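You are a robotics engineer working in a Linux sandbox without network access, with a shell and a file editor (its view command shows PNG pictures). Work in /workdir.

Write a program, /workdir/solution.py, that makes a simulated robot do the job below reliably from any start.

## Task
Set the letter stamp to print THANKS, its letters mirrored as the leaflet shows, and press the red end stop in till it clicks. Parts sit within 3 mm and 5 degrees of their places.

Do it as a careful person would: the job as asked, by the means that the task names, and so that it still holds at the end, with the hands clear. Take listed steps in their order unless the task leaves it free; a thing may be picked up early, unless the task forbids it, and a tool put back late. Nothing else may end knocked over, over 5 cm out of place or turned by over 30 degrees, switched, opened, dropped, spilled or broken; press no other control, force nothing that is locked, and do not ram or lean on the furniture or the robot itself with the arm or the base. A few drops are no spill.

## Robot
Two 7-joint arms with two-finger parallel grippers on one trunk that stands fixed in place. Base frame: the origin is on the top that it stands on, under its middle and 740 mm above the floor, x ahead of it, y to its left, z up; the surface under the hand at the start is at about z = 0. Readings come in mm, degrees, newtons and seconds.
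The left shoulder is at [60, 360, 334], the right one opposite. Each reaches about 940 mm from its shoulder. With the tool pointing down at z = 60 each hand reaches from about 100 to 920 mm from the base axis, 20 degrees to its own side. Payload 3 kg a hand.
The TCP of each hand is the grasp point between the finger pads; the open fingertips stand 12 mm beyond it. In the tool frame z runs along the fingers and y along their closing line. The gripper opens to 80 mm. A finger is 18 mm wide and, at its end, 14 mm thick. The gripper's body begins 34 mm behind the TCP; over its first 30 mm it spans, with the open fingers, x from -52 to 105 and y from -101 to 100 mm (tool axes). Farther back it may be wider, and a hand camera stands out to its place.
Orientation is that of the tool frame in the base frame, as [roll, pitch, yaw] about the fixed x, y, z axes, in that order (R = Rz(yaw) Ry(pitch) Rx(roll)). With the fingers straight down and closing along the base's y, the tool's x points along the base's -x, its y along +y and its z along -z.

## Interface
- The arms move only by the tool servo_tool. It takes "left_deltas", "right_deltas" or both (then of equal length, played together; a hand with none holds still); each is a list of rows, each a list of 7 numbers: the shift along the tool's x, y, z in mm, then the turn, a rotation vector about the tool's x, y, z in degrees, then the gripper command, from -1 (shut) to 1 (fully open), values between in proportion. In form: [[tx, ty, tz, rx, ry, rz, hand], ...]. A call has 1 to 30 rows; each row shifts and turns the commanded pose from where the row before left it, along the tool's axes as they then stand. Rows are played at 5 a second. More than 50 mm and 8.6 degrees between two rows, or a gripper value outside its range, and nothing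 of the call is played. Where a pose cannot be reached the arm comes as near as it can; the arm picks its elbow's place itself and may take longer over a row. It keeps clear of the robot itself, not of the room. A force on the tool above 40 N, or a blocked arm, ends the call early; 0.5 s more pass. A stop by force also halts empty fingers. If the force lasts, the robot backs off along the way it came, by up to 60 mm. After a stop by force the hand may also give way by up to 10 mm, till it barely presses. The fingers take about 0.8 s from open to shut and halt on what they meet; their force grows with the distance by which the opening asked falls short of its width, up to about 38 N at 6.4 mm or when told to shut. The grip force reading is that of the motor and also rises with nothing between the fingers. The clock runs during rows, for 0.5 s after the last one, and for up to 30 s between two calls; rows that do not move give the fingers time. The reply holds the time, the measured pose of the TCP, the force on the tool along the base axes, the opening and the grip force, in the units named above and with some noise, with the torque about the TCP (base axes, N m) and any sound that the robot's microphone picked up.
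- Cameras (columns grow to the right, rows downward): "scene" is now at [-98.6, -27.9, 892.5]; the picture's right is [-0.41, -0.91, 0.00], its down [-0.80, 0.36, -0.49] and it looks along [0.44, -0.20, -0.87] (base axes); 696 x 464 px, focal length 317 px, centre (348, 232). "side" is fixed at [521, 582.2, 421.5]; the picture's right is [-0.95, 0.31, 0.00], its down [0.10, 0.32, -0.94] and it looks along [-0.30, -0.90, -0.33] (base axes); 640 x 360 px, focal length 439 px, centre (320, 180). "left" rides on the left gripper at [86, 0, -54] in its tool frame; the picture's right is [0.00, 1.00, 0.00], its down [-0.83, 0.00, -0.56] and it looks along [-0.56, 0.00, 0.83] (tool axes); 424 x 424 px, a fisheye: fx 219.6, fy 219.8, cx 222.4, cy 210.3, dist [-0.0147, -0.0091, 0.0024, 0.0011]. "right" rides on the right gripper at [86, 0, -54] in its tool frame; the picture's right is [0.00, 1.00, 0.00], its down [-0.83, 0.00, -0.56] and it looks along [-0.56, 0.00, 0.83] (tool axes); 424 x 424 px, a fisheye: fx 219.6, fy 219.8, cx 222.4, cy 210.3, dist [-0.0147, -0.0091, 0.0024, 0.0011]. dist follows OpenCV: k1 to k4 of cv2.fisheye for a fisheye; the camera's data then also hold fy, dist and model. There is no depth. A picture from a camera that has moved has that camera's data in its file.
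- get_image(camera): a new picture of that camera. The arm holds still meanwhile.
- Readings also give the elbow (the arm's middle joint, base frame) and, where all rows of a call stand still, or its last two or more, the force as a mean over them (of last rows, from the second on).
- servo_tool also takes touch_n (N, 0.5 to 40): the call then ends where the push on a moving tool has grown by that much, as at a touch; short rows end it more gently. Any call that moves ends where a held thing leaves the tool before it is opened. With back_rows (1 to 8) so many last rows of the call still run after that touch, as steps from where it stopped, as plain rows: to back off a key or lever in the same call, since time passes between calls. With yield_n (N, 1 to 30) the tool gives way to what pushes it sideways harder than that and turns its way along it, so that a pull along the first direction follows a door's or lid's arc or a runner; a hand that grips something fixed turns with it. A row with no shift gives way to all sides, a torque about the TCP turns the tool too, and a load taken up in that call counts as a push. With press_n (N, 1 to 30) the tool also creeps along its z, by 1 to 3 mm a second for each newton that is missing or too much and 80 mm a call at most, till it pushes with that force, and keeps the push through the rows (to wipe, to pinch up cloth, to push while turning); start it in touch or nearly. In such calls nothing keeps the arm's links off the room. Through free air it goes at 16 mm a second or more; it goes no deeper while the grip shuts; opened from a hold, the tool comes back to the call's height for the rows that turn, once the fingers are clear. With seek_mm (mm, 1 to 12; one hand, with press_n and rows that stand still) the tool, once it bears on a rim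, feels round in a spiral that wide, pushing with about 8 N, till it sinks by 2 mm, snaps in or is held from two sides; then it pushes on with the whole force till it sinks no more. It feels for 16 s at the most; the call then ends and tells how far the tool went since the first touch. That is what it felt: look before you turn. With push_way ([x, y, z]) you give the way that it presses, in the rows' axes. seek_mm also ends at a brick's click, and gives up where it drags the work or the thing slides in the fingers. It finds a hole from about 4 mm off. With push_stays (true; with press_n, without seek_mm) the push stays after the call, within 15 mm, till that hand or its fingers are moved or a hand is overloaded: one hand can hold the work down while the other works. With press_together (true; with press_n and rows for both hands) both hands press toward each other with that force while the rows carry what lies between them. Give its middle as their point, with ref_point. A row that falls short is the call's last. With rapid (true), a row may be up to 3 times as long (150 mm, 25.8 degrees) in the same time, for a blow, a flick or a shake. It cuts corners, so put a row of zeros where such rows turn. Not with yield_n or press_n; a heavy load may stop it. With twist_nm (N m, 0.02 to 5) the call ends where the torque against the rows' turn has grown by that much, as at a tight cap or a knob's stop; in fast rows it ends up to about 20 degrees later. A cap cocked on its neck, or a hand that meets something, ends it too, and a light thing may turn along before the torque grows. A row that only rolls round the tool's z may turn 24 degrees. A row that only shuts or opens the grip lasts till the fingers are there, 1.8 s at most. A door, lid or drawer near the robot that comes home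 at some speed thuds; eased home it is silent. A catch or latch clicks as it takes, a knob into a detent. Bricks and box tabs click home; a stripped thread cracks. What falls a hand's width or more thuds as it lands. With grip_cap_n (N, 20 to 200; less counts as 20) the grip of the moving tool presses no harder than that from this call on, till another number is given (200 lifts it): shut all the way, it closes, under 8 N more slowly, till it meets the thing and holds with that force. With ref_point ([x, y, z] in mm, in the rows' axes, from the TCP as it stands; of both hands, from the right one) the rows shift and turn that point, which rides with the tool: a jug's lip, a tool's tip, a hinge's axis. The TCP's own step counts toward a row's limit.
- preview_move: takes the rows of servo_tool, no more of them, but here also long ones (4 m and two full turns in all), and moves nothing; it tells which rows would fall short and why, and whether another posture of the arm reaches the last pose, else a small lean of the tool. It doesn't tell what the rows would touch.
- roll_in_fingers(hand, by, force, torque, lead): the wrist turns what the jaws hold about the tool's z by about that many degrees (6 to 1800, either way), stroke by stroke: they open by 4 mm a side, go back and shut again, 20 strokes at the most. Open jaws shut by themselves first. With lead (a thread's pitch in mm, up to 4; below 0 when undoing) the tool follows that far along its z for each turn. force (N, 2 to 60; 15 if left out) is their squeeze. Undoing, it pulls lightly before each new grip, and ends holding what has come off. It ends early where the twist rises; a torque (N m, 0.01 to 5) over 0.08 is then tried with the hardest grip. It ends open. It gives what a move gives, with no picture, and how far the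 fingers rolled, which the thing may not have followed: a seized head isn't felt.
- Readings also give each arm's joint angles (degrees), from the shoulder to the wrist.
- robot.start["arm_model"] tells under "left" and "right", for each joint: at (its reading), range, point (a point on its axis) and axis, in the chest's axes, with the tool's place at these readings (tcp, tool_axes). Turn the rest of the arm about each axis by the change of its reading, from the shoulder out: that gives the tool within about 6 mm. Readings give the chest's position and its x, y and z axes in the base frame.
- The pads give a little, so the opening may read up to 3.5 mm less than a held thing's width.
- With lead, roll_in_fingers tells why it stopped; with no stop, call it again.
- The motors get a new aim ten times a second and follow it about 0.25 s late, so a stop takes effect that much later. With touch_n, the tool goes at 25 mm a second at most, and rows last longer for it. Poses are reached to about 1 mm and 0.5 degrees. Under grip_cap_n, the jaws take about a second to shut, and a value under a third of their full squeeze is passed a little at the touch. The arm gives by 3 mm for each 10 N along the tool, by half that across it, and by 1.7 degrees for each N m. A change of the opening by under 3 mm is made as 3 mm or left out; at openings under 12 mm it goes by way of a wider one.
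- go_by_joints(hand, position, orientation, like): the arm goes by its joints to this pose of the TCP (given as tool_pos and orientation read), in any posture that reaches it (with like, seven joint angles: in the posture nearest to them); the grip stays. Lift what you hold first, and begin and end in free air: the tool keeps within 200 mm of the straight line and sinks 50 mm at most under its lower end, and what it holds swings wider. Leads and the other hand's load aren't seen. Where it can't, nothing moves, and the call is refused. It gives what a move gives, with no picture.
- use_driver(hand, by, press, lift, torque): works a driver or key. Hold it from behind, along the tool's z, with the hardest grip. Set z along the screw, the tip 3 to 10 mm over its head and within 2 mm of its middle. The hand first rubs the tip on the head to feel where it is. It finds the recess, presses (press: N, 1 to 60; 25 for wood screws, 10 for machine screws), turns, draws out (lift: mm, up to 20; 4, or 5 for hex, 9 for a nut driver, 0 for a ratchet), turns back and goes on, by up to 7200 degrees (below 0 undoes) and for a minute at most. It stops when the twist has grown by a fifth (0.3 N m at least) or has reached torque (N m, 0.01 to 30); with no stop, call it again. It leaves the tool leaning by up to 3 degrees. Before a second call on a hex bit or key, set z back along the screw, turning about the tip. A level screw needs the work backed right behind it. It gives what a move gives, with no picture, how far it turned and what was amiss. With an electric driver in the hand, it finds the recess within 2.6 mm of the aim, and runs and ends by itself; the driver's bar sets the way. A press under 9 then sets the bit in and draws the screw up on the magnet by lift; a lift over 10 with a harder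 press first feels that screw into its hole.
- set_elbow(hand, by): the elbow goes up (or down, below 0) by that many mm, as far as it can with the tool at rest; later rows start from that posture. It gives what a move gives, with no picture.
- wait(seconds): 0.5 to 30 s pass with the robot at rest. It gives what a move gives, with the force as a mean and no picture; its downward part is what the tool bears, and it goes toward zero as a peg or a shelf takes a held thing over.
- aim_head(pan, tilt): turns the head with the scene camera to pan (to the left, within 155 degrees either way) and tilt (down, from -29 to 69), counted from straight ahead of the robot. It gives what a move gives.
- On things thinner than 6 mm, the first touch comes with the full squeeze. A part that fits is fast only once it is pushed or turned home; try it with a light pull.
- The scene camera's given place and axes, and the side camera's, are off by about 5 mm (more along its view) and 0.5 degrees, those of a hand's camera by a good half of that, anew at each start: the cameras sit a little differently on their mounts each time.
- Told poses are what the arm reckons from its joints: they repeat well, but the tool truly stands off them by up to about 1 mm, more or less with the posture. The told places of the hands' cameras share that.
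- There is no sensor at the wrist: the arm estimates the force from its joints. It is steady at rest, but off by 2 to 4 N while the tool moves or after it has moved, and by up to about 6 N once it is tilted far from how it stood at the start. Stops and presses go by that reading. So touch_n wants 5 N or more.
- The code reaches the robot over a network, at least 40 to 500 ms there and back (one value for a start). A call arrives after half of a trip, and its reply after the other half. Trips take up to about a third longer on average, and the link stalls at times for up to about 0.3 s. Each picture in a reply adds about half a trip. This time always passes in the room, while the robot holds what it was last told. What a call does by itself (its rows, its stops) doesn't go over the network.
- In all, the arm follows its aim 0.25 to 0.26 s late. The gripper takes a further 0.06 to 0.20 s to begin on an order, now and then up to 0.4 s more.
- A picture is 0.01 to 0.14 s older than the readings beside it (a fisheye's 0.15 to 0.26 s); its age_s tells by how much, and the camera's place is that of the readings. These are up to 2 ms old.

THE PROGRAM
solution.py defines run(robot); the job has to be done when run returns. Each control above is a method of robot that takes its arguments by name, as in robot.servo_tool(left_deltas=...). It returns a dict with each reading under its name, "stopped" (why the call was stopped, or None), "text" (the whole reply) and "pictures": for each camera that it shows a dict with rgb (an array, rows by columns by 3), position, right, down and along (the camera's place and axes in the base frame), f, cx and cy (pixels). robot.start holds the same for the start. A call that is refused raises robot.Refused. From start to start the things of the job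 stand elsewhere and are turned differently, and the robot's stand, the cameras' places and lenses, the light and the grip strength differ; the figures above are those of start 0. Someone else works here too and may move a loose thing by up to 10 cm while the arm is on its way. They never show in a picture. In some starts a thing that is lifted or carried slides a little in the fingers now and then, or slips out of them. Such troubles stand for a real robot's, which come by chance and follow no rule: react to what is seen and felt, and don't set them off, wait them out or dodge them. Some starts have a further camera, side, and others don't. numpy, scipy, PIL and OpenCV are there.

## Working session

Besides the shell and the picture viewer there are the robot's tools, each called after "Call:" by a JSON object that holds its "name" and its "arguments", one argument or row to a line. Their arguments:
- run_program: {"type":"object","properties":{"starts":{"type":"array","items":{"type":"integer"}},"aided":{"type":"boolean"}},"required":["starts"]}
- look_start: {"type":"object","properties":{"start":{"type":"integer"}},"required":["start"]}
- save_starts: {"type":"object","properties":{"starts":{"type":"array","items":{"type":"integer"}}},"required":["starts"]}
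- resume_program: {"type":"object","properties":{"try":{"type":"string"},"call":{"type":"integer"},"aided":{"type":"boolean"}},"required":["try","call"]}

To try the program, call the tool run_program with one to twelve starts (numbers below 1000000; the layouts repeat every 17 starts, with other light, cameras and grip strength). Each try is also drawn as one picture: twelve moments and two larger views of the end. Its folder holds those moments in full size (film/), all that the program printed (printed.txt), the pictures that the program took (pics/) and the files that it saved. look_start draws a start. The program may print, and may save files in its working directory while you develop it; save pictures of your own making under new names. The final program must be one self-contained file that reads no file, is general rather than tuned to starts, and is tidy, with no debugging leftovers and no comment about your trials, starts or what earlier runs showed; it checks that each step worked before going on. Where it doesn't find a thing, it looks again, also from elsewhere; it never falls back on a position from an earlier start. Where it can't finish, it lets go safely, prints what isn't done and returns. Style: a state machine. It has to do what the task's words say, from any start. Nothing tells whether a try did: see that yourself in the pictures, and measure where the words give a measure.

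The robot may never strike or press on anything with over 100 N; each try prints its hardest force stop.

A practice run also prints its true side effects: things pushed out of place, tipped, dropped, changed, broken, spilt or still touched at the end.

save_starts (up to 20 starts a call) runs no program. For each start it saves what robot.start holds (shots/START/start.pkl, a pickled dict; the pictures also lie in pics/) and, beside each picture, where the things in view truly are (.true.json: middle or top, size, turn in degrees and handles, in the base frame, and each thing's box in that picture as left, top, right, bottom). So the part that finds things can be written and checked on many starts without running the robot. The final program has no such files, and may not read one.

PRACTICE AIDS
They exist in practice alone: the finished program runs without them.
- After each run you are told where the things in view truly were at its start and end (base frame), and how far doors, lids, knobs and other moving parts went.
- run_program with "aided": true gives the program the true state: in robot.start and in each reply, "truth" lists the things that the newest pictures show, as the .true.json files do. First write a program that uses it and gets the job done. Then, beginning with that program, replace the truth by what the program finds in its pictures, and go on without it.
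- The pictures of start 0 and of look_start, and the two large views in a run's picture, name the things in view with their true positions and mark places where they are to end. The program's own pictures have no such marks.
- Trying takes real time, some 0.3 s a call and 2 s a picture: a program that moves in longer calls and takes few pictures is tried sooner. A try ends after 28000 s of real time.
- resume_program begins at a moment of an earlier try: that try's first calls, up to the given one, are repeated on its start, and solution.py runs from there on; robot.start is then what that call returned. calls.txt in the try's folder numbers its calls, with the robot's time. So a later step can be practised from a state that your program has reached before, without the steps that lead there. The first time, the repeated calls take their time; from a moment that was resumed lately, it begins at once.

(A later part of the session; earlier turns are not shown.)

View /workdir/v/a.png

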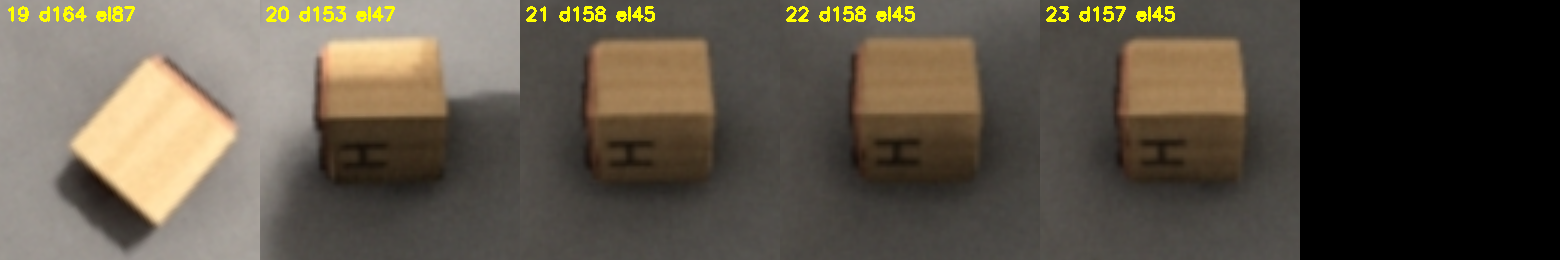

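```bash
cd /workdir; ls; wc -l src/*.py; cat src/00* src/10* src/20* src/30* 2>/dev/null
```

```text
__pycache__
dev
pics
runs
shots
solution.py
src
start0
v
  143 src/10_geometry.py
  105 src/20_kit.py
  246 src/30_robot.py
  151 src/40_view.py
  271 src/45_find.py
  190 src/50_arm.py
  204 src/60_scene.py
  240 src/70_plan.py
  457 src/80_job.py
 2007 total
"""Set the letter stamp to THANKS and press its end stop home.

Lengths are in mm, angles in degrees, and a pose is a 4 x 4 matrix in the base frame.
"""
import itertools
from collections import namedtuple
from enum import Enum, auto

import cv2
import numpy as np
from scipy.spatial.transform import Rotation


class Setback(Exception):
    """A step did not work out; the job may go on by looking and trying again."""


# ---------------------------------------------------------------- geometry

def shift(x=0.0, y=0.0, z=0.0):
    pose = np.eye(4)
    pose[:3, 3] = x, y, z
    return pose


def spin(vector):
    """The turn by a rotation vector."""
    pose = np.eye(4)
    pose[:3, :3] = cv2.Rodrigues(np.radians(np.asarray(vector, float)))[0]
    return pose


def turn(axis, angle):
    return spin(np.eye(3)["xyz".index(axis)] * angle)


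def level(x, y, yaw, z=0.0):
    return shift(x, y, z) @ turn("z", yaw)


def downward(heading, tilt):
    """Fingers down, the camera's side toward `heading` and raised by `tilt`."""
    return turn("z", heading) @ turn("x", 180) @ turn("y", tilt)


def inverse(pose):
    back = np.eye(4)
    back[:3, :3] = pose[:3, :3].T
    back[:3, 3] = -pose[:3, :3].T @ pose[:3, 3]
    return back


def carry(pose, points):
    return np.asarray(points, float) @ pose[:3, :3].T + pose[:3, 3]


def rotation_vector(pose):
    return Rotation.from_matrix(pose[:3, :3]).as_rotvec(degrees=True)


def heading_of(pose):
    return np.degrees(np.arctan2(pose[1, 0], pose[0, 0]))


def level_axis(pose):
    """The heading of that axis of a pose which lies most nearly level."""
    x, y = pose[:2, np.abs(pose[2, :3]).argmin()]
    return np.degrees(np.arctan2(y, x))


def tilt_of(tool):
    return np.degrees(np.arctan2(tool[2, 0], -tool[2, 2]))


def apart(a, b):
    """The distance and the angle between two poses."""
    step = inverse(a) @ b
    return np.linalg.norm(step[:3, 3]), np.linalg.norm(rotation_vector(step))


def between(a, b, share):
    turned = a @ spin(share * rotation_vector(inverse(a) @ b))
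    turned[:3, 3] = a[:3, 3] + share * (b[:3, 3] - a[:3, 3])
    return turned


def unit(vectors):
    return vectors / (np.linalg.norm(vectors, axis=-1, keepdims=True) + 1e-12)


def lattice(*axes):
    return np.stack(np.meshgrid(*axes, indexing="ij"), -1).reshape(-1, len(axes)).astype(float)


def span(low, high, step):
    return np.linspace(low, high, int(np.ceil(abs(high - low) / step)) + 1)


class Box:
    """A box given by its extents in `frame`, swollen by `pad` all round."""

    def __init__(self, x, y, z, frame=np.eye(4), pad=0.0):
        low, high = np.array([x, y, z], float).T
        self.pose = frame @ shift(*(low + high) / 2)
        self.back = inverse(self.pose)
        self.half = (high - low) / 2
        self.pad = pad

    def moved(self, pose, pad=None):
        extents = np.outer(self.half, [-1, 1])
        return Box(*extents, pose @ self.pose, self.pad if pad is None else pad)

    def corners(self):
        return carry(self.pose, lattice(*np.outer(self.half, [-1, 1])))

    def skin(self, step):
        points = lattice(*(span(-h, h, step) for h in self.half))
        return carry(self.pose, points[np.isclose(np.abs(points), self.half).any(1)])

    def distance(self, points):
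        beyond = np.abs(carry(self.back, points)) - self.half
        outside = np.linalg.norm(np.maximum(beyond, 0), axis=-1)
        return outside + np.minimum(beyond.max(-1), 0) - self.pad

    def hides(self, eye, points):
        """Which points the box hides from `eye`."""
        start = carry(self.back, eye)
        way = carry(self.back, points) - start + 1e-9
        reach = (self.half + self.pad) * np.sign(way)
        enter, leave = ((-reach - start) / way).max(-1), ((reach - start) / way).min(-1)
        return (enter < leave) & (enter < 1) & (leave > 0)


class Drum(namedtuple("Drum", "x y radius top")):
    """An upright cylinder that stands on the table."""

    def distance(self, points):
        aside = np.hypot(points[..., 0] - self.x, points[..., 1] - self.y) - self.radius
        above = points[..., 2] - self.top
        outside = np.hypot(np.maximum(aside, 0), np.maximum(above, 0))
        return outside + np.minimum(np.maximum(aside, above), 0)


# ---------------------------------------------------------------- the kit

# The stamp's frame lies on the table under the holder's middle, x toward the end where the word
# begins and y toward the leaflet. A part's frame lies in the middle of its body, with the axes
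# that the stamp's frame has once the part is set.
WORD = "THANKS"
STOP = "end stop"
WIDTHS = {"T": 20, "H": 24, "A": 26, "N": 25, "K": 22, "S": 19, "E": 18, "R": 28, STOP: 16}
HALF_DEPTH, HALF_HEIGHT = 13.0, 12.0
WOOD_TOP, TYPE_FOOT, TYPE_FACE = 13.0, 15.0, 17.0
RIM, SLOT_FLOOR, ROW_END, PEG_HOLE = 75.0, 64.0, 76.0, -69.0
FALLEN = (turn("y", 90), turn("x", 90), turn("x", 180))  # how a part may lie, unless upright
HOLDER = Box((-84.3, 84.3), (-20.3, 20.3), (10, RIM))
CRADLE = [Box((-93, 93), (-29, 29), (0, 58)), Box((-107, 107), (-29, 29), (0, 4))]
PEG_PLATE = Box((-201, -149), (68, 102), (0, 14))
WORK_AREA = Box((-350, 370), (-370, 400), (-10, 200))
ROOM = [Box((378, 900), (-3000, 3000), (-500, 3000), pad=8),  # side wall
        Box((-3000, 3000), (412, 900), (-500, 3000), pad=8),  # front wall
        Box((318, 400), (-3000, -45), (175, 208), pad=10),  # window sill
        Box((-1200, -365), (-300, 412), (0, 40), pad=5),  # the neighbouring kit
        Box((-720, -520), (140, 350), (0, 140), pad=10)]
SHEET = turn("x", 60)  # in the leaflet's frame, which lies in the middle of its lower edge
LEAFLET = [Box((-210, 210), (0, 305), (-40, 0), SHEET), Box((-210, 210), (60, 195), (0, 100))]

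# The raised letters as they look from above: outlines anticlockwise, counters clockwise.
GLYPHS = {letter: [np.array(ring.split(), float).reshape(-1, 2) for ring in rings.split("/")]
          for letter, rings in {
    "T": "-7.6 10 -7.6 6.7 -1.8 6.7 -1.8 -10 1.8 -10 1.8 6.7 7.6 6.7 7.6 10",
    "H": """-9.3 10 -9.3 -10 -4.9 -10 -4.9 -1.5 4.9 -1.5 4.9 -10 9.3 -10 9.3 10 4.9 10 4.9 2
            -4.9 2 -4.9 10""",
    "A": """-2.5 10 -10.6 -10 -6 -10 -4.1 -4.9 4.1 -4.9 6 -10 10.6 -10 2.5 10 /
            0 6 2.8 -1.6 -2.8 -1.6""",
    "N": "-10 10 -10 -10 -4.6 -10 5.8 5.2 5.8 -10 10 -10 10 10 4.6 10 -5.8 -5.2 -5.8 10",
    "K": """-7.8 10 -0.9 1.6 -8.4 -10 -4.2 -10 1.9 -0.9 4.5 -2.6 4.5 -10 8.2 -10 8.2 10 4.5 10
            4.5 1.2 -3.6 10""",
    "S": """-2.5 9.7 -5.2 8.1 -6.3 5.2 -3.4 4.6 -2.4 6.3 0 7 2.2 6.5 3.1 4.7 1.8 2.7 -3.6 1
            -5.8 -0.8 -6.8 -3.4 -6.6 -5.9 -5.2 -8.2 -3.1 -9.5 0 -10 3.1 -9.5 5.8 -7.7 6.9 -4.7
            3.8 -4.1 2.5 -6.3 0 -7 -2.6 -6.3 -3.5 -4.4 -1.9 -2.1 3.5 -0.4 5.2 1 6.2 3.4 6.1 6.2
            5.2 7.9 3.2 9.3 0.4 10""",
    "E": """-5.8 10 -5.8 6.8 3 6.8 3 1.8 -5.2 1.8 -5.2 -1.4 3 -1.4 3 -6.8 -6.2 -6.8 -6.2 -10
            6.2 -10 6.2 10""",
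    "R": """-3.8 10 -7 9.2 -9.4 7.6 -10.6 5 -10.2 2.2 -8.6 0.1 -5.2 -1.6 -11.4 -10 -6 -10 -0.4 -2.4
            6.1 -2.4 6.1 -10 11 -10 11 10 / -5.2 4.5 -3.9 6.2 -1.8 6.8 6.1 6.8 6.1 0.8 -2.6 0.8
            -4.8 2.1""",
}.items()}


class Part:
    """A letter block or the end stop, and where it was last seen (None while unknown)."""

    def __init__(self, name):
        self.name, self.width = name, WIDTHS[name]
        self.title = name if name == STOP else f"letter {name}"
        self.pose = None
        self.seen_from = np.inf  # how far off the camera was
        self.home = None  # of a spare letter: where it stood before anything fell
        half = self.width / 2
        top = HALF_HEIGHT if name == STOP else WOOD_TOP
        self.body = Box((-half, half), (-HALF_DEPTH, HALF_DEPTH), (-HALF_HEIGHT, top))
        if name == STOP:
            self.extra = Box((-3.7, 3.7), (-3.7, 3.7), (-22, -HALF_HEIGHT))  # the peg
            ends = self.extra.corners()
        else:
            self.extra = Box((0.5 - half, half - 0.5), (-12.5, 12.5), (top, TYPE_FOOT))  # rubber
            ends = lattice((2 - half, half - 2), (-10, 10), [TYPE_FACE])
        self.corners = np.concatenate([self.body.corners(), ends])
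        self.bounds = Box(*zip(self.corners.min(0), self.corners.max(0)))
        self.twins = [np.eye(4)] + [turn("z", 180)] * (name in ("H", "N", STOP))

    def seen(self, pose, eye):
        self.pose, self.seen_from = pose, np.linalg.norm(pose[:3, 3] - eye)

    def resting(self, pose, floor=0.0):
        """The pose, raised or lowered till the part touches a level floor."""
        return shift(z=floor - carry(pose, self.corners)[:, 2].min()) @ pose

    def turns_needed(self, pose):
        """How many quarter turns part a resting pose from one that the part can be set from."""
        if self.name == STOP and pose[2, 2] < 0.7:
            return (0, 2, 1)[np.abs(pose[2, :3]).argmax()]
        return 1 - int(np.round(pose[2, 2]))

    def has_fallen(self, pose):
        return self.name != STOP and pose[2, 2] < 0.7

    def likenesses(self, pose):
        """The poses that the part may be gripped by as well as by this one."""
        if not self.has_fallen(pose):
            return [pose @ twin for twin in self.twins]
        step = 90 if abs(self.width - 2 * HALF_DEPTH) <= 4 else 180
        return [self.resting(pose @ turn("z", roll)) for roll in range(0, 360, step)]

    def upset(self):
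        """Whether it is a spare letter that no longer stands as it did."""
        return self.home is not None and (
            self.pose is None or np.greater(apart(self.pose, self.home), (35, 20)).any())

    def place(self):
        """Its pose in the finished stamp, in the stamp's frame."""
        x = PEG_HOLE
        if self.name != STOP:
            x = ROW_END - sum(map(WIDTHS.get, WORD[:WORD.index(self.name)])) - self.width / 2
        return shift(x, 0, SLOT_FLOOR + HALF_HEIGHT)


# ---------------------------------------------------------------- the robot's shape

SIDES = ("left", "right")
SHOULDER = {"left": np.array([60.0, 360, 334]), "right": np.array([60.0, -360, 334])}
LINKS = ((0, 0, 0), (0, -90, 0), (0, 90, 316), (82.5, 90, 0), (-82.5, -90, 384), (0, 90, 0),
         (88, 90, 207))  # offset, twist and length of each link
JOINT_SIGN = {"left": np.array([-1, 1, -1, -1, -1, -1, -1]),
              "right": np.array([1, 1, 1, -1, 1, -1, 1])}
JOINT_ZERO = np.array([0, 0, 0, 0, 0, 180, 180])
JOINT_LOW = np.array([-164, -99, -164, 6, -164, -33, -209])
JOINT_HIGH = np.array([164, 99, 164, 174, 164, 179, 119])
PARKED = np.array([0.0, -30, 0, 95, 0, 100, 0])

# Balls that enclose the arm: link, centre in the link's frame, radius.
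BALLS = np.array([
    (0, 0, -30, -50, 60), (0, 0, -72, 0, 62),
    (1, 0, 0, 72, 62), (1, 0, -50, 32, 62), (1, 0, -105, 0, 62), (1, 0, -160, 0, 60),
    (2, 0, 0, -100, 60), (2, 25, 18, -58, 60), (2, 55, 35, -25, 60), (2, 82, 55, 0, 60),
    (3, 0, 0, 55, 60), (3, -30, 30, 35, 60), (3, -65, 60, 15, 60), (3, -82, 100, 0, 60),
    (4, 0, 0, -235, 60), (4, 0, 18, -190, 58), (4, 0, 55, -145, 45), (4, 0, 80, -105, 38),
    (4, 0, 88, -60, 42), (4, 0, 82, 0, 54), (4, 0, 42, 0, 54),
    (5, 0, 0, 8, 54), (5, 45, 8, 0, 52), (5, 88, 0, 0, 48), (5, 88, 55, 0, 48),
    (6, 0, 0, -172, 47), (6, 0, 0, -142, 47), (6, 0, 68, -138, 30), (6, 0, -68, -138, 30),
    (6, 0, 70, -72, 38), (6, 0, -70, -72, 38), (6, 0, 0, -72, 45), (6, 91, 0, -63, 20),
    (6, 0, 0, -10, 25)], float)
LINKS_ONLY, FOREARM, HAND = slice(0, 29), slice(10, 29), slice(29, None)

HAND_BODY = [Box((-22, 22), (-101, 101), (-55, -34)), Box((-31, 31), (-101, 101), (-117, -55)),
             Box((-52, -31), (-18, 18), (-83, -43)),
             Box((-13, 13), (-13, 13), (-13, 13), shift(91, 0, -64) @ turn("y", -34))]
HAND_SKIN = np.concatenate([box.skin(12) for box in HAND_BODY])
CAMERA_MOUNT = shift(86, 0, -54) @ turn("y", -34.3) @ turn("z", 90)
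PAD_CORNERS = lattice((-9, 9), [0], (-4, 12))
PAD_MIDDLE = PAD_CORNERS.mean(0)


def fingers(gap):
    pieces = ((9, (0, 14), (-4, 12)), (10, (8, 20), (-14, -4)), (11, (14, 27), (-34, -14)))
    return [Box((-wide, wide), sorted(way * (gap / 2 + np.array(thick))), long)
            for way in (-1, 1) for wide, thick, long in pieces]


def hand_points(gap, load=()):
    """Points all over the hand, and over the boxes that it holds, in the tool frame."""
    return np.concatenate([HAND_SKIN] + [box.skin(7) for box in [*fingers(gap), *load]])


def link_pose(index, angle):
    offset, twist, length = LINKS[index]
    pose = np.tile(np.eye(4), np.shape(angle) + (1, 1))
    pose[..., 0, 0] = pose[..., 1, 1] = np.cos(angle)
    pose[..., 1, 0] = np.sin(angle)
    pose[..., 0, 1] = -np.sin(angle)
    pose[..., 2, 3] = length
    return shift(offset) @ turn("x", twist) @ pose


def link_frames(side, joints):
    """The poses of the seven links; the last is that of the tool."""
    angles = np.radians(np.asarray(joints) * JOINT_SIGN[side] + JOINT_ZERO)
    frames = [shift(*SHOULDER[side])]
    for index in range(7):
        frames.append(frames[-1] @ link_pose(index, angles[..., index]))
    return np.stack(frames[1:], -3)


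def arm_balls(side, joints):
    """Centre and radius of each ball; the left arm is the mirror image of the right."""
    link = BALLS[:, 0].astype(int)
    centres = BALLS[:, 1:4].copy()
    if side == "left":
        centres[np.arange(len(link)), 1 + link % 2] *= -1
    frames = link_frames(side, joints)[..., link, :3, :]
    centres = np.einsum("...bij,bj->...bi", frames[..., :3], centres) + frames[..., 3]
    return np.insert(centres, 3, BALLS[:, 4], axis=-1)


def postures(side, tool, spare=6.0):
    """Joint angles that put the tool at a pose, `spare` degrees inside the joints' ranges."""
    roll = np.radians(np.arange(JOINT_LOW[6], JOINT_HIGH[6], 2.0) * JOINT_SIGN[side][6] + 180)
    wrist = shift(*-SHOULDER[side]) @ tool @ np.linalg.inv(link_pose(6, roll))
    axes, reach = wrist[:, :3, :3], wrist[:, :3, 3]
    upper, lower = np.hypot(316, 82.5), np.hypot(384, 82.5)
    zero, found = np.zeros_like(roll), []

    def seen_from(frame, vector):
        return np.einsum("nji,nj->ni", frame[:, :3, :3], vector)

    with np.errstate(invalid="ignore"):
        elbow = (np.arccos((upper ** 2 + lower ** 2 - (reach ** 2).sum(1)) / (2 * upper * lower))
                 - np.pi - np.arctan2(82.5, 316) - np.arctan2(82.5, 384))
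        straight = link_pose(2, zero) @ link_pose(3, elbow) @ link_pose(4, zero)
        wanted, given = seen_from(straight, straight[:, :3, 3]), seen_from(axes, reach)
        opening = np.arccos(wanted[:, 2] / np.hypot(given[:, 0], given[:, 1]))
        for way, flip in itertools.product((1, -1), repeat=2):
            bend = np.arctan2(given[:, 0], given[:, 1]) + way * opening
            forearm = axes @ link_pose(5, bend)[:, :3, :3].transpose(0, 2, 1)
            got = seen_from(forearm, reach)
            twist = np.arctan2(wanted[:, 1], wanted[:, 0]) - np.arctan2(got[:, 1], got[:, 0])
            below = (link_pose(3, elbow) @ link_pose(4, twist))[:, :3, :3]
            top = forearm @ below.transpose(0, 2, 1)
            found.append(np.stack([np.arctan2(flip * top[:, 1, 2], flip * top[:, 0, 2]),
                                   flip * np.arccos(np.clip(top[:, 2, 2], -1, 1)),
                                   np.arctan2(flip * top[:, 2, 1], -flip * top[:, 2, 0]),
                                   elbow, twist, bend, roll], 1))
        middle = (JOINT_LOW + JOINT_HIGH) / 2
        joints = (np.degrees(np.concatenate(found)) - JOINT_ZERO) * JOINT_SIGN[side]
        joints = (joints - middle + 180) % 360 - 180 + middle
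    inside = (joints > JOINT_LOW + spare) & (joints < JOINT_HIGH - spare)
    return joints[inside.all(1) & (joints[:, 3] > 42)]


# The camera's mast and the arms' feet, with the berth that the robot insists on.
STAND = [Drum(0, 0, 59, 50), Drum(0, 0, 36, 100), Box((-115, 85), (-30, 30), (80, 108), pad=6),
         Box((-20, 20), (-20, 20), (0, 850), shift(z=100) @ turn("y", -11.5), pad=10),
         Box((-160, -60), (-70, 70), (840, 940), pad=20)]
STAND += [solid for x, y, z in SHOULDER.values()
          for solid in (Drum(x, y, 108, 154), Drum(x, y, 80, z),
                        Box((x - 155, x), (y - 95, y + 95), (0, 90), pad=8))]


class Space:
    """Tells where one arm is free to be."""

    LINK_MARGIN = 8.0

    def __init__(self, side, boxes, other_joints):
        self.side = side
        self.other_arm = arm_balls(SIDES[side == "left"], other_joints) + [0, 0, 0, 15]
        self.boxes = list(boxes)
        self.all_boxes = self.boxes + STAND

    def hand_room(self, tools, points):
        """How far points of the hand stay from all that stands on the table, for each pose."""
        tools = np.asarray(tools).reshape(-1, 4, 4)
        middle = (points.min(0) + points.max(0)) / 2
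        radius = np.linalg.norm(points - middle, axis=1).max()
        centres = tools[:, :3, :3] @ middle + tools[:, :3, 3]
        placed = points @ tools[:, :3, :3].transpose(0, 2, 1) + tools[:, None, :3, 3]
        room = np.full(len(tools), 30.0)
        for box in self.all_boxes:
            near = box.distance(centres) - radius < room
            if near.any():
                room[near] = np.minimum(room[near], box.distance(placed[near]).min(1))
        return room

    def arm_room(self, joints):
        """How far the links stay from everything and from each other, for each posture."""
        balls = arm_balls(self.side, joints)

        def gaps(a, b):
            length = np.linalg.norm(a[..., :, None, :3] - b[..., None, :, :3], axis=-1)
            return (length - a[..., :, None, 3] - b[..., None, :, 3]).min((-1, -2))

        room = [gaps(balls, self.other_arm), gaps(balls[:, 19:], balls[:, :6]),
                gaps(balls[:, HAND], balls[:, :17]),
                (balls[:, FOREARM, 2] - balls[:, FOREARM, 3]).min(1)]
        links, forearm = balls[:, LINKS_ONLY], balls[:, FOREARM]
        room += [(box.distance(links[..., :3]) - links[..., 3]).min(1) for box in self.boxes]
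        from_stand = [(solid.distance(forearm[..., :3]) - forearm[..., 3]).min(1)
                      for solid in STAND]
        return np.minimum(np.min(room, 0) - self.LINK_MARGIN, np.min(from_stand, 0))

    def room(self, joints, points):
        tools = link_frames(self.side, joints)[:, 6]
        height = (tools[:, 2, :3] @ points.T).min(1) + tools[:, 2, 3]
        return np.min([self.arm_room(joints), self.hand_room(tools, points), height], 0)

    def posture(self, tools, near):
        """The best posture for the first tool pose from which the others can be reached too.

        Returns the posture and its cost, or None.
        """
        options = cost = None
        for tool in tools:
            joints = postures(self.side, tool)
            if len(joints):
                room = self.arm_room(joints)
                spare = np.minimum(joints - JOINT_LOW, JOINT_HIGH - joints)
                strain = (np.maximum(25 - spare, 0) ** 2).sum(1) / 5 + 2 * np.maximum(25 - room, 0)
                joints, strain = joints[room > 0], strain[room > 0]
            if not len(joints):
                return None
            if options is None:
                options, last = joints, joints
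                cost = strain + 0.5 * np.linalg.norm(joints - near, axis=1)
                cost += 0.4 * np.abs(joints[:, [0, 2, 4]]).sum(1)
            else:
                change = np.linalg.norm(last[:, None] - joints, axis=2)
                nearest = change.argmin(1)
                cost = cost + np.where(change.min(1) < 40, strain[nearest], np.inf)
                last = joints[nearest]
        best = cost.argmin()
        return (options[best], cost[best]) if np.isfinite(cost[best]) else None

    def route(self, start, goal, points, margin):
        """Postures from start to goal with free straight joint moves between them, or None."""
        ends = np.array([start, goal])
        at_ends = self.room(ends, points)

        def free(a, b):
            steps = np.linspace(a, b, int(np.abs(b - a) @ [8, 8, 6, 6, 3, 3, 1.5] / 14) + 2)
            away = np.linalg.norm(steps[:, None] - ends, axis=2)
            needed = np.minimum(margin, (at_ends - 1.5 + 0.3 * away).min(1))
            return all((self.room(steps[k::4], points) >= needed[k::4]).all()
                       for k in range(min(4, len(steps))))

        if free(start, goal):
            return [goal]
        for lift in (2, 4, 7, 11, 16):
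            middle = (start + goal) / 2 - [0, lift, 0, 0, 0, 0, 0]
            if free(start, middle) and free(middle, goal):
                return [middle, goal]
        path = self._search(start, goal, free)
        if path is None:
            return None
        short = [0]
        while short[-1] < len(path) - 1:
            here = short[-1]
            short.append(next(k for k in range(len(path) - 1, here, -1)
                              if k == here + 1 or free(path[here], path[k])))
        return [path[k] for k in short[1:]]

    @staticmethod
    def _search(start, goal, free):
        """Grow a tree of postures from each end, toward ever bolder detours, till they meet."""
        random = np.random.default_rng(0)
        trees = [[[start]], [[goal]]]
        for attempt in range(600):
            grown, other = trees[attempt % 2], trees[1 - attempt % 2]
            aim = start + random.random() * (goal - start) + [0, -12, 0, 0, 0, 0, 0]
            aim = np.clip(aim + random.normal(0, attempt / 6, 7), JOINT_LOW + 6, JOINT_HIGH - 6)
            branch = min(grown, key=lambda chain: np.linalg.norm(chain[-1] - aim))
            if attempt % 4 > 1:
                aim = branch[-1] + unit(aim - branch[-1] + random.normal(0, 15, 7)) * 15
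                aim = np.clip(aim, JOINT_LOW + 6, JOINT_HIGH - 6)
            if not free(branch[-1], aim):
                continue
            grown.append(branch + [aim])
            meeting = min(other, key=lambda chain: np.linalg.norm(chain[-1] - aim))
            if free(aim, meeting[-1]):
                path = grown[-1] + meeting[::-1]
                return path[::-1] if attempt % 2 else path
        return None
```

```bash
cd /workdir; cat src/40* src/45*
```

```text
# ---------------------------------------------------------------- pictures

# What grows across an edge, as weights on the logarithms of red, green and blue.
LIGHTER, ANYTHING = (1.0, 0.0, 0.0), (0.0, 0.0, 0.0)
LESS_RED, LESS_YELLOW = (-1.0, 1.5, -0.5), (1.0, -2.0, 1.0)


def outline(corners, normal, contrast, step, closed=True):
    """Samples of an edge that runs anticlockwise about `normal`, with the inside on its left.

    Each holds a point, the edge's direction, the way out and the contrast in going out.
    """
    corners = np.asarray(corners, float)
    rows = []
    for a, b in list(zip(corners, np.roll(corners, -1, 0)))[:None if closed else -1]:
        count = max(1, int(np.linalg.norm(b - a) / step))
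        along = unit(b - a)
        rows += [(a + (b - a) * (k + 0.5) / count, along, np.cross(along, normal), contrast)
                 for k in range(count)]
    return np.array(rows)


def silhouette(box, eye, contrast):
    """Samples of the edges that bound a box as seen from `eye`."""
    eye, rows = carry(box.back, eye), []
    for first, second in itertools.combinations(np.concatenate([np.eye(3), -np.eye(3)]), 2):
        along = np.cross(first, second)
        shown = [normal @ eye > np.abs(normal) @ box.half for normal in (first, second)]
        if along.any() and shown[0] != shown[1]:
            reach = np.abs(along) @ box.half - 1.5
            rows += [((first + second) * box.half + t * along, along, first + second, contrast)
                     for t in span(-reach, reach, 1.5)]
    return carry_edges(box.pose, np.array(rows).reshape(-1, 4, 3))


def carry_edges(pose, edges):
    moved = edges.copy()
    moved[:, :3] = edges[:, :3] @ pose[:3, :3].T
    moved[:, 0] += pose[:3, 3]
    return moved


class View:
    """A picture from a hand's camera, with the camera's pose and the boxes of the hand in it."""

    def __init__(self, picture, camera, screens=()):
        self.camera, self.screens = camera, list(screens)
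        self.eye = camera[:3, 3]
        self.focal = np.array([picture["f"], picture["fy"]])
        self.centre = np.array([picture["cx"], picture["cy"]])
        self.bend = picture["dist"]
        rgb = cv2.GaussianBlur(np.asarray(picture["rgb"], np.float32), (0, 0), 0.6)
        self.size = np.array(rgb.shape[1::-1])
        # The gripper's white body fills the foot of the picture and tells the colour cast.
        white = np.median(rgb[-52:-28, 160:-140], (0, 1)) + 1
        self.rgb = rgb * (white.mean() / white)
        red, green, blue = cv2.split(cv2.GaussianBlur(np.log(self.rgb + 10), (0, 0), 0.6))
        self.light = self.rgb[..., 0].copy()
        self.warm = np.clip((red - blue - 0.06) / 0.12, 0, 1)
        self.hue = np.clip(red - 2 * green + blue, -0.2, 0.2)  # low on wood, high on rubber
        self.brown = np.clip((red - green - 0.12) / 0.1, 0, 1)
        self.crimson = np.clip((red - green - 1.5 * (green - blue) - 0.14) / 0.2, 0, 1)

    def pixels(self, points):
        local = (np.asarray(points, float) - self.eye) @ self.camera[:3, :3]
        off_axis = np.linalg.norm(local[..., :2], axis=-1, keepdims=True) + 1e-9
        angle = np.arctan2(off_axis, local[..., 2:])
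        angle = angle * np.polyval([*self.bend[::-1], 1], np.minimum(angle, 1.5) ** 2)
        return local[..., :2] * angle / off_axis * self.focal + self.centre

    def shows(self, points, boxes=()):
        """Which points lie in the picture, hidden neither by the hand nor by `boxes`."""
        pixels = self.pixels(points)
        seen = ((pixels > 4) & (pixels < self.size - 5)).all(-1)
        seen &= np.linalg.norm(pixels - self.centre, axis=-1) < 0.97 * self.focal[0]
        for box in [*self.screens, *boxes]:
            seen &= ~box.hides(self.eye, points)
        return seen

    def sample(self, pixels, image=None):
        image = self.rgb if image is None else image
        rows = np.asarray(pixels, np.float32).reshape(-1, pixels.shape[-2], 2)
        values = cv2.remap(image, rows, None, cv2.INTER_LINEAR, borderMode=cv2.BORDER_REPLICATE)
        return values.reshape(pixels.shape[:-1] + image.shape[2:])

    def evened(self, point):
        """The picture's brightness, with shadows toned down but not the print near a point."""
        size = min(int(10 * self.focal[0] / np.linalg.norm(point - self.eye)) | 1, 31)
        around = cv2.morphologyEx(self.light, cv2.MORPH_CLOSE,
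                                  cv2.getStructuringElement(cv2.MORPH_ELLIPSE, (size, size)))
        return self.light * (128 / (around + 5)) ** 0.7

    def find_edges(self, pose, edges, reach):
        """Search across each edge sample: where the edge lies, its normal and its strength."""
        points = carry(pose, edges[:, 0])
        pixels = self.pixels(points)
        along, out = (self.pixels(points + 0.2 * edges[:, k] @ pose[:3, :3].T) - pixels
                      for k in (1, 2))
        along = unit(along)
        normal = unit(out - along * (out * along).sum(1, keepdims=True))
        steps = np.arange(-reach - 1, reach + 1.1, 0.5)
        line = pixels[:, None] + steps[:, None] * normal[:, None]
        colours = np.mean([self.sample(line + k * along[:, None]) for k in (-0.8, 0, 0.8)], 0)
        slope = np.linalg.norm(colours[:, 2:] - colours[:, :-2], axis=2)
        logs = np.einsum("nsc,nc->ns", np.log(colours + 8), edges[:, 3])
        fitting = np.clip((logs[:, 2:] - logs[:, :-2]) / 0.03, 0, 1)
        fitting[~edges[:, 3].any(1)] = 1
        merit = np.sqrt(slope) * fitting * np.exp(-0.5 * (steps[1:-1] / reach) ** 2)
        merit[:, 1:-1] *= (slope[:, 1:-1] >= slope[:, :-2]) & (slope[:, 1:-1] >= slope[:, 2:])
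        peak = merit[:, 1:-1].argmax(1) + 1
        index = np.arange(len(peak))
        before, top, after = (slope[index, peak + k] for k in (-1, 0, 1))
        fine = 0.25 * (after - before) / np.maximum(2 * top - before - after, 1e-3)
        offset = steps[peak + 1] + np.clip(fine, -0.5, 0.5)
        strength = np.clip(top / 15, 0, 1) * fitting[index, peak] * (merit[index, peak] > 0)
        return pixels + offset[:, None] * normal, normal, strength

    def fit(self, pose, edges, slack, reaches=(4, 2.5, 1.5)):
        """Move a pose, along and about its own axes, till its edges lie on the picture's.

        `slack` tells how far it may be off in each of the six. Returns the pose and the share
        of the edges that agree.
        """
        if len(edges) < 8:
            return pose, 0.0
        free = np.flatnonzero(slack)
        basis = np.diag(np.asarray(slack, float))[free]
        amounts = np.zeros(len(free))

        def moved(amounts):
            step = amounts @ basis
            return pose @ shift(*step[:3]) @ spin(step[3:])

        def misses(amounts):
            return ((self.pixels(carry(moved(amounts), edges[:, 0])) - found) * normal).sum(1)

        for reach in reaches:
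            found, normal, strength = self.find_edges(moved(amounts), edges, reach)
            miss = misses(amounts)
            slopes = np.stack([(misses(amounts + 0.01 * axis) - miss) / 0.01
                               for axis in np.eye(len(free))], 1)
            change = np.zeros(len(free))
            for tolerance in np.geomspace(reach, max(0.5, reach / 4), 6):
                weight = strength / (1 + ((miss + slopes @ change) / tolerance) ** 2)
                weighed = slopes.T * weight
                change = -np.linalg.solve(weighed @ slopes + np.eye(len(free)),
                                          weighed @ miss + amounts)
            amounts = amounts + change
        return moved(amounts), float(np.mean((np.abs(misses(amounts)) < 1) & (strength > 0.25)))


# ---------------------------------------------------------------- finding things

def find_mount(picture, gap):
    """Where the camera sits on the hand, from where it sees the dark pads on the white fingers."""
    edges = []
    for way in (1, -1):
        inner, outer = way * (gap / 2 + 2.5), way * (gap / 2 + 9.27)
        corners = [(9, inner, 9.27), (9, outer, 9.27), (9, outer, -4.66), (-10.1, outer, -4.66),
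                   (-10.1, inner, -4.66)]
        edges += [outline(corners[:3][::-way], (1, 0, 0), LIGHTER, 1.0, closed=False),
                  outline(corners[2:][::-way], (0, 0, -1), LIGHTER, 1.0, closed=False)]
    edges = carry_edges(inverse(CAMERA_MOUNT), np.concatenate(edges))
    view, slack = View(picture, np.eye(4)), (3, 3, 5, 0.1, 0.1, 0.3)
    guess, _ = max((view.fit(shift(*offset), edges, slack, (7, 4, 2))
                    for offset in lattice((0, -5, 5), (0, -5, 5), (0, -5, 5))),
                   key=lambda fitted: fitted[1])
    error, share = view.fit(shift(*guess[:3, 3]), edges, slack)
    return CAMERA_MOUNT @ inverse(error), share


def find_pattern(views, tint, inside, outside, area, yaws, cell=4.0):
    """The level pose at which the points `inside` have a tint and those `outside` have not.

    Returns the pose, within the x and y ranges of `area`, and a score of up to 1.
    """
    margin = int(np.linalg.norm(outside[:, :2], axis=1).max() / cell) + 2
    xs, ys = (np.arange(low - margin * cell, high + margin * cell, cell) for low, high in area)
    layers = {}
    for z in {*inside[:, 2], *outside[:, 2]}:
        points = lattice(xs, ys, [z]).reshape(len(xs), len(ys), 3)
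        seen = np.array([view.shows(points) for view in views])
        tints = np.array([view.sample(view.pixels(points), tint(view)) for view in views])
        layers[z] = ((tints - 0.5) * seen).sum(0) / np.maximum(seen.sum(0), 1)

    def mean_at(points, yaw):
        total = 0
        for (i, j, _), z in zip(np.round(carry(turn("z", yaw), points) / cell).astype(int),
                                points[:, 2]):
            total = total + layers[z][margin + i:i - margin, margin + j:j - margin]
        return total / len(points)

    scores = np.array([mean_at(inside, yaw) - mean_at(outside, yaw) for yaw in yaws])
    k, i, j = np.unravel_index(cv2.GaussianBlur(scores, (3, 3), 0).argmax(), scores.shape)
    return level(xs[margin + i], ys[margin + j], yaws[k]), scores[k, i, j]


def fit_holder(view, stamp, slack, reaches, blockers=()):
    """Fit the stamp's frame to the outline of the holder's rim; also tells how well it agrees."""
    edges = outline(HOLDER.corners()[[1, 5, 7, 3]], (0, 0, 1), LESS_RED, 2.5)
    placed = carry_edges(stamp, edges)
    averted = ((view.eye - placed[:, 0]) * placed[:, 2]).sum(1) < 0
    seen = view.shows(placed[:, 0], blockers)
    return view.fit(stamp, edges[averted & seen], slack, reaches)


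def find_holder(views, area):
    """The stamp's frame, roughly and but for a half turn, with a score."""
    inside = lattice(span(-80, 80, 10), (-16, 0, 16), [RIM])
    outside = np.concatenate([lattice(span(-80, 80, 16), (-30, 30), [RIM]),
                              lattice((-93, 93), span(-16, 16, 6), [RIM])])
    return find_pattern(views, lambda view: view.brown, inside, outside, area, np.arange(0, 180, 5))


def orient_holder(view, stamp):
    """Of the frame and its half turn, the one that has the dark peg hole where it belongs."""
    def brightness(pose):
        spots = lattice(PEG_HOLE + span(-3, 3, 1), span(-3, 3, 1), [SLOT_FLOOR])
        return np.percentile(view.sample(view.pixels(carry(pose, spots)), view.light), 25)

    return min(stamp, stamp @ turn("z", 180), key=brightness)


def find_leaflet(views, stamp):
    """The leaflet's frame, from the two brown pictures along its lower edge, with a score."""
    inside = np.concatenate([lattice(span(16, 188, 14), (34, 50, 66), [0]),
                             lattice(span(-172, -24, 14), (50, 66), [0]),
                             lattice(span(-80, -24, 14), [34], [0])])
    outside = np.concatenate([lattice(span(10, 190, 15), (18, 82), [0]),
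                              lattice(span(-180, -130, 12), [18], [0]),
                              lattice((-194, -187, -8, 2, 200, 206), (34, 50, 66), [0])])
    corners = carry(stamp, lattice((-260, 260), (70, 320), [0]))[:, :2]
    return find_pattern(views, lambda view: view.warm, carry(SHEET, inside), carry(SHEET, outside),
                        list(zip(corners.min(0), corners.max(0))),
                        heading_of(stamp) + np.arange(-35, 35.1, 1.25))


def find_spots(view, stamp, blockers, cell=3.0):
    """Middles of the wooden or red patches on the table below the camera."""
    reach = 1.25 * view.eye[2]
    steps = np.arange(-reach, reach, cell)
    points = lattice(view.eye[0] + steps, view.eye[1] + steps, [HALF_HEIGHT])
    points = points.reshape(len(steps), len(steps), 3)
    tint = view.sample(view.pixels(points), view.warm)
    warm = tint > 0
    tint[warm] *= (view.shows(farther(view.eye, points[warm]), blockers)
                   & (WORK_AREA.moved(stamp).distance(points[warm]) < 0))
    tint = cv2.GaussianBlur(cv2.morphologyEx(tint, cv2.MORPH_CLOSE, np.ones((3, 3))), (0, 0), 2.6)
    spots = points[(tint == cv2.dilate(tint, np.ones((9, 9)))) & (tint > 0.3)]
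    return spots[np.linalg.norm(spots[:, :2] - view.eye[:2], axis=1) < reach - 25]


def farther(eye, points):
    """Where the lines of sight through some points meet the table."""
    return eye + (points - eye) * (eye[2] / np.maximum(eye[2] - points[..., 2:], 1))


GLYPH_SCALE, GLYPH_MIDDLE = 8, 160
GLYPH_MAPS = {letter: cv2.fillPoly(np.zeros((2 * GLYPH_MIDDLE + 1,) * 2, np.uint8),
                                   [np.int32(np.round(ring * GLYPH_SCALE + GLYPH_MIDDLE))
                                    for ring in rings], 1) for letter, rings in GLYPHS.items()}


def draw_face(part, eye, points):
    """How light a block's face is along lines of sight, and which of them meet the face."""
    rays = points - eye
    dark = np.zeros(len(points), bool)
    for z in (TYPE_FACE, (TYPE_FACE + TYPE_FOOT) / 2, TYPE_FOOT):
        hits = eye[:2] + rays[:, :2] * (z - eye[2]) / np.minimum(rays[:, 2:], -1e-3)
        cells = np.clip(hits * GLYPH_SCALE + GLYPH_MIDDLE + 0.5, 0, 2 * GLYPH_MIDDLE).astype(int)
        dark |= GLYPH_MAPS[part.name][cells[:, 1], cells[:, 0]] > 0
    return ~dark, dark | (np.abs(hits) < part.body.half[:2] - 1.2).all(1)


def draw_shape(part, eye, points):
    """The hue that a part shows along lines of sight, and which of them pass near it."""
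    beyond = eye + 2 * (points - eye)
    body, extra, near = (box.hides(eye, beyond) for box in (
        part.body, part.extra, part.bounds.moved(np.eye(4), 8 if part.name == STOP else 3)))
    if part.name == STOP:
        return body | extra, near
    rubber = extra & (~body | (eye[2] > WOOD_TOP))
    return np.where(rubber, 0.8, -1.0 * body) * draw_face(part, eye, points)[0], near


Match = namedtuple("Match", "score part pose")
ON_LEVEL = (2, 2, 0, 0, 0, 6)  # slack of a part that rests on something level


def level_shifts(reach, step):
    return lattice(span(-reach, reach, step), span(-reach, reach, step), [0])


def recognise(view, guesses, shifts, blockers=(), by_face=True):
    """Compare the picture with drawings of parts in poses near one another, each at many shifts.

    A block is told by its face or by its shape, the stop by its shape. Returns the best match
    for each guess, best first; the score is the correlation.
    """
    is_stop = guesses[0][0].name == STOP
    by_face = by_face and not is_stop
    middle = np.mean([carry(pose, (0, 0, TYPE_FOOT * by_face)) for _, pose in guesses], 0)
    image, draw = ((view.evened(middle), draw_face) if by_face else
                   (view.crimson if is_stop else view.hue, draw_shape))
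    way = unit(middle - view.eye)
    right = unit(np.cross(view.camera[:3, 1], way))
    steps = np.linspace(-1, 1, 41) * (18 if by_face else 27)
    grid = middle + lattice(steps, steps) @ [right, np.cross(way, right)]
    values = view.sample(view.pixels(grid + shifts[:, None]), image)
    values -= values.mean(1, keepdims=True)
    seen = view.shows(grid, blockers) if by_face else view.shows(farther(view.eye, grid), blockers)
    blur = 1.1 * np.linalg.norm(middle - view.eye) / view.focal[0] / (steps[1] - steps[0])
    drawings, masks, shares = [], [], []
    for part, pose in guesses:
        back = inverse(pose)
        drawing, mask = draw(part, carry(back, view.eye), carry(back, grid))
        needed = mask if by_face else drawing != 0
        shares.append(seen[needed].sum() / max(60, needed.sum()))
        drawing = cv2.GaussianBlur(np.float32(drawing).reshape(41, 41), (0, 0), blur).ravel()
        mask = mask & seen
        drawings.append((drawing - drawing[mask].sum() / max(1, mask.sum())) * mask)
        masks.append(mask)
    drawings, masks = np.float32(drawings).T, np.float32(masks).T
    spread = values ** 2 @ masks - (values @ masks) ** 2 / np.maximum(masks.sum(0), 1)
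    scores = values @ drawings / np.sqrt(np.maximum(spread, 0) * (drawings ** 2).sum(0) + 1)
    scores *= np.clip(np.array(shares) / 0.75, 0, 1)
    matches = [Match(float(column.max()), part, shift(*shifts[column.argmax()]) @ pose)
               for (part, pose), column in zip(guesses, scores.T)]
    return sorted(matches, key=lambda match: -match.score)


def part_edges(part, eye):
    """The edges that a part shows to an eye, which is given in its own frame."""
    edges = silhouette(part.body, eye, LESS_RED if part.name == STOP else ANYTHING)
    beside = edges[:, 0] + edges[:, 2]
    if part.name == STOP:
        edges[:, 0] -= 0.2 * edges[:, 2]  # they are rounded
        return edges[~part.extra.moved(np.eye(4), 1.0).hides(eye, 2 * beside - eye)]
    edges = [edges[edges[:, 0, 2] < WOOD_TOP - 1]]
    seam = outline(part.body.corners()[[1, 5, 7, 3]], (0, 0, 1), LESS_YELLOW, 1.5)
    shown = (unit(eye - seam[:, 0]) * seam[:, 2]).sum(1) > 0.25
    seam[:, 2] = 0, 0, 1
    edges.append(seam[shown])
    if unit(eye - (0, 0, TYPE_FACE))[2] > 0.25:
        letter = np.concatenate([outline(np.insert(ring, 2, TYPE_FACE, 1), (0, 0, 1), LIGHTER, 1.2)
                                 for ring in GLYPHS[part.name]])
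        letter[((eye - letter[:, 0]) * letter[:, 2]).sum(1) > 0, 0, 2] = TYPE_FOOT
        edges.append(letter[draw_face(part, eye, letter[:, 0] + 1.2 * letter[:, 2])[0]])
    return np.concatenate(edges)


def fit_part(view, part, pose, axes, slack, reaches, blockers=()):
    """Fit a part's pose to the picture's edges, moving it along and about `axes` by `slack`.

    Also tells the share of its edges that agree.
    """
    pivot = axes.copy()
    pivot[:3, 3] = pose[:3, 3]
    edges = carry_edges(pose, part_edges(part, carry(inverse(pose), view.eye)))
    edges = edges[view.shows(edges[:, 0], blockers)]
    fitted, share = view.fit(pivot, carry_edges(inverse(pivot), edges), slack, reaches)
    return fitted @ inverse(pivot) @ pose, share


def refine(view, match, axes, slack, blockers=(), by_face=True):
    """A match fitted to the picture's edges and scored anew."""
    pixel = np.linalg.norm(match.pose[:3, 3] - view.eye) / view.focal[0]
    reaches = (np.clip(1.6 / pixel, 1.5, 3.5), 2, 1.5, 1.5)
    pose, _ = fit_part(view, match.part, match.pose, axes, slack, reaches, blockers)
    return recognise(view, [(match.part, pose)], np.zeros((1, 3)), blockers, by_face)[0]


def facing(view, match):
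    """Where a fallen block's letter faces: to the side that has a rosy strip, or else down."""
    top = carry(match.pose, match.part.body.corners())[:, 2].max()
    sides = [level(*match.pose[:2, 3], level_axis(match.pose) + yaw, top)
             for yaw in range(0, 360, 90)]
    lines = lattice(span(9, 17, 1), span(-7, 7, 1), [0]).reshape(9, -1, 3)
    hues = [view.sample(view.pixels(carry(side, lines)), view.hue).mean(1).max() for side in sides]
    return sides[np.argmax(hues)][:3, 0] if max(hues) > sorted(hues)[-2] + 0.022 else (0, 0, -1)


def find_fallen(view, part, spot, blockers):
    """The best match for a part that lies on a side or upside down at a spot."""
    guesses = [(part, part.resting(level(*spot[:2], yaw) @ rest))
               for rest in FALLEN for yaw in range(0, 360, 10)]
    matches = recognise(view, guesses, level_shifts(9, 1.5), blockers, by_face=False)
    if part.name != STOP:
        way = facing(view, matches[0])
        matches = [match for match in matches if match.pose[:3, 2] @ way > 0.95]
    return max((refine(view, match, np.eye(4), ON_LEVEL, blockers, by_face=False)
                for match in matches[:4]), key=lambda match: match.score)


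def find_on_holder(view, stamp, blockers):
    """The middle of a patch on the holder that is not of its brown, in the stamp's frame."""
    xs, ys = span(-82, 82, 2), span(-18, 18, 2)
    points = carry(stamp, lattice(xs, ys, [RIM])).reshape(len(xs), len(ys), 3)
    pixels = view.pixels(points)
    red, green, _ = np.log(view.sample(pixels) + 10).transpose(2, 0, 1)
    brown = np.median((red - green)[:, np.abs(ys) > 15])
    odd = (red - green < 0.72 * brown) | (view.sample(pixels, view.crimson) > 0.8)
    patch = cv2.morphologyEx(np.float32(odd & view.shows(points, blockers)), cv2.MORPH_CLOSE,
                             np.ones((5, 5)))
    patch = cv2.GaussianBlur(patch, (0, 0), 4, borderType=cv2.BORDER_CONSTANT)
    if patch.max() < 0.3:
        return None
    point = points[patch > 0.8 * patch.max()].mean(0)
    return carry(inverse(stamp), point + (view.eye - point) * TYPE_FOOT / (view.eye[2] - RIM))


def find_hold(view, part, tool, hold):
    """The tool's pose in the frame of the part that it holds, allowing for a slide; or None."""
    expected = tool @ inverse(hold)
    here = shift(*expected[:3, 3])
    fits = [fit_part(view, part, shift(*tool[:3, :3] @ slide) @ here @ spin(tool[:3, 1] * angle)
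                     @ inverse(here) @ expected, tool, (2, 0.3, 2, 0.5, 1, 0.5), (5, 3, 1.5, 1.5))
            for angle in (0, -9, 9) for slide in lattice((0, -4, 4), [0], (0, -4, 4, 8))]
    pose, share = max(fits, key=lambda fit: fit[1] - np.dot(apart(fit[0], expected), (0.015, 0.03)))
    return inverse(pose) @ tool if share > 0.6 else None
```

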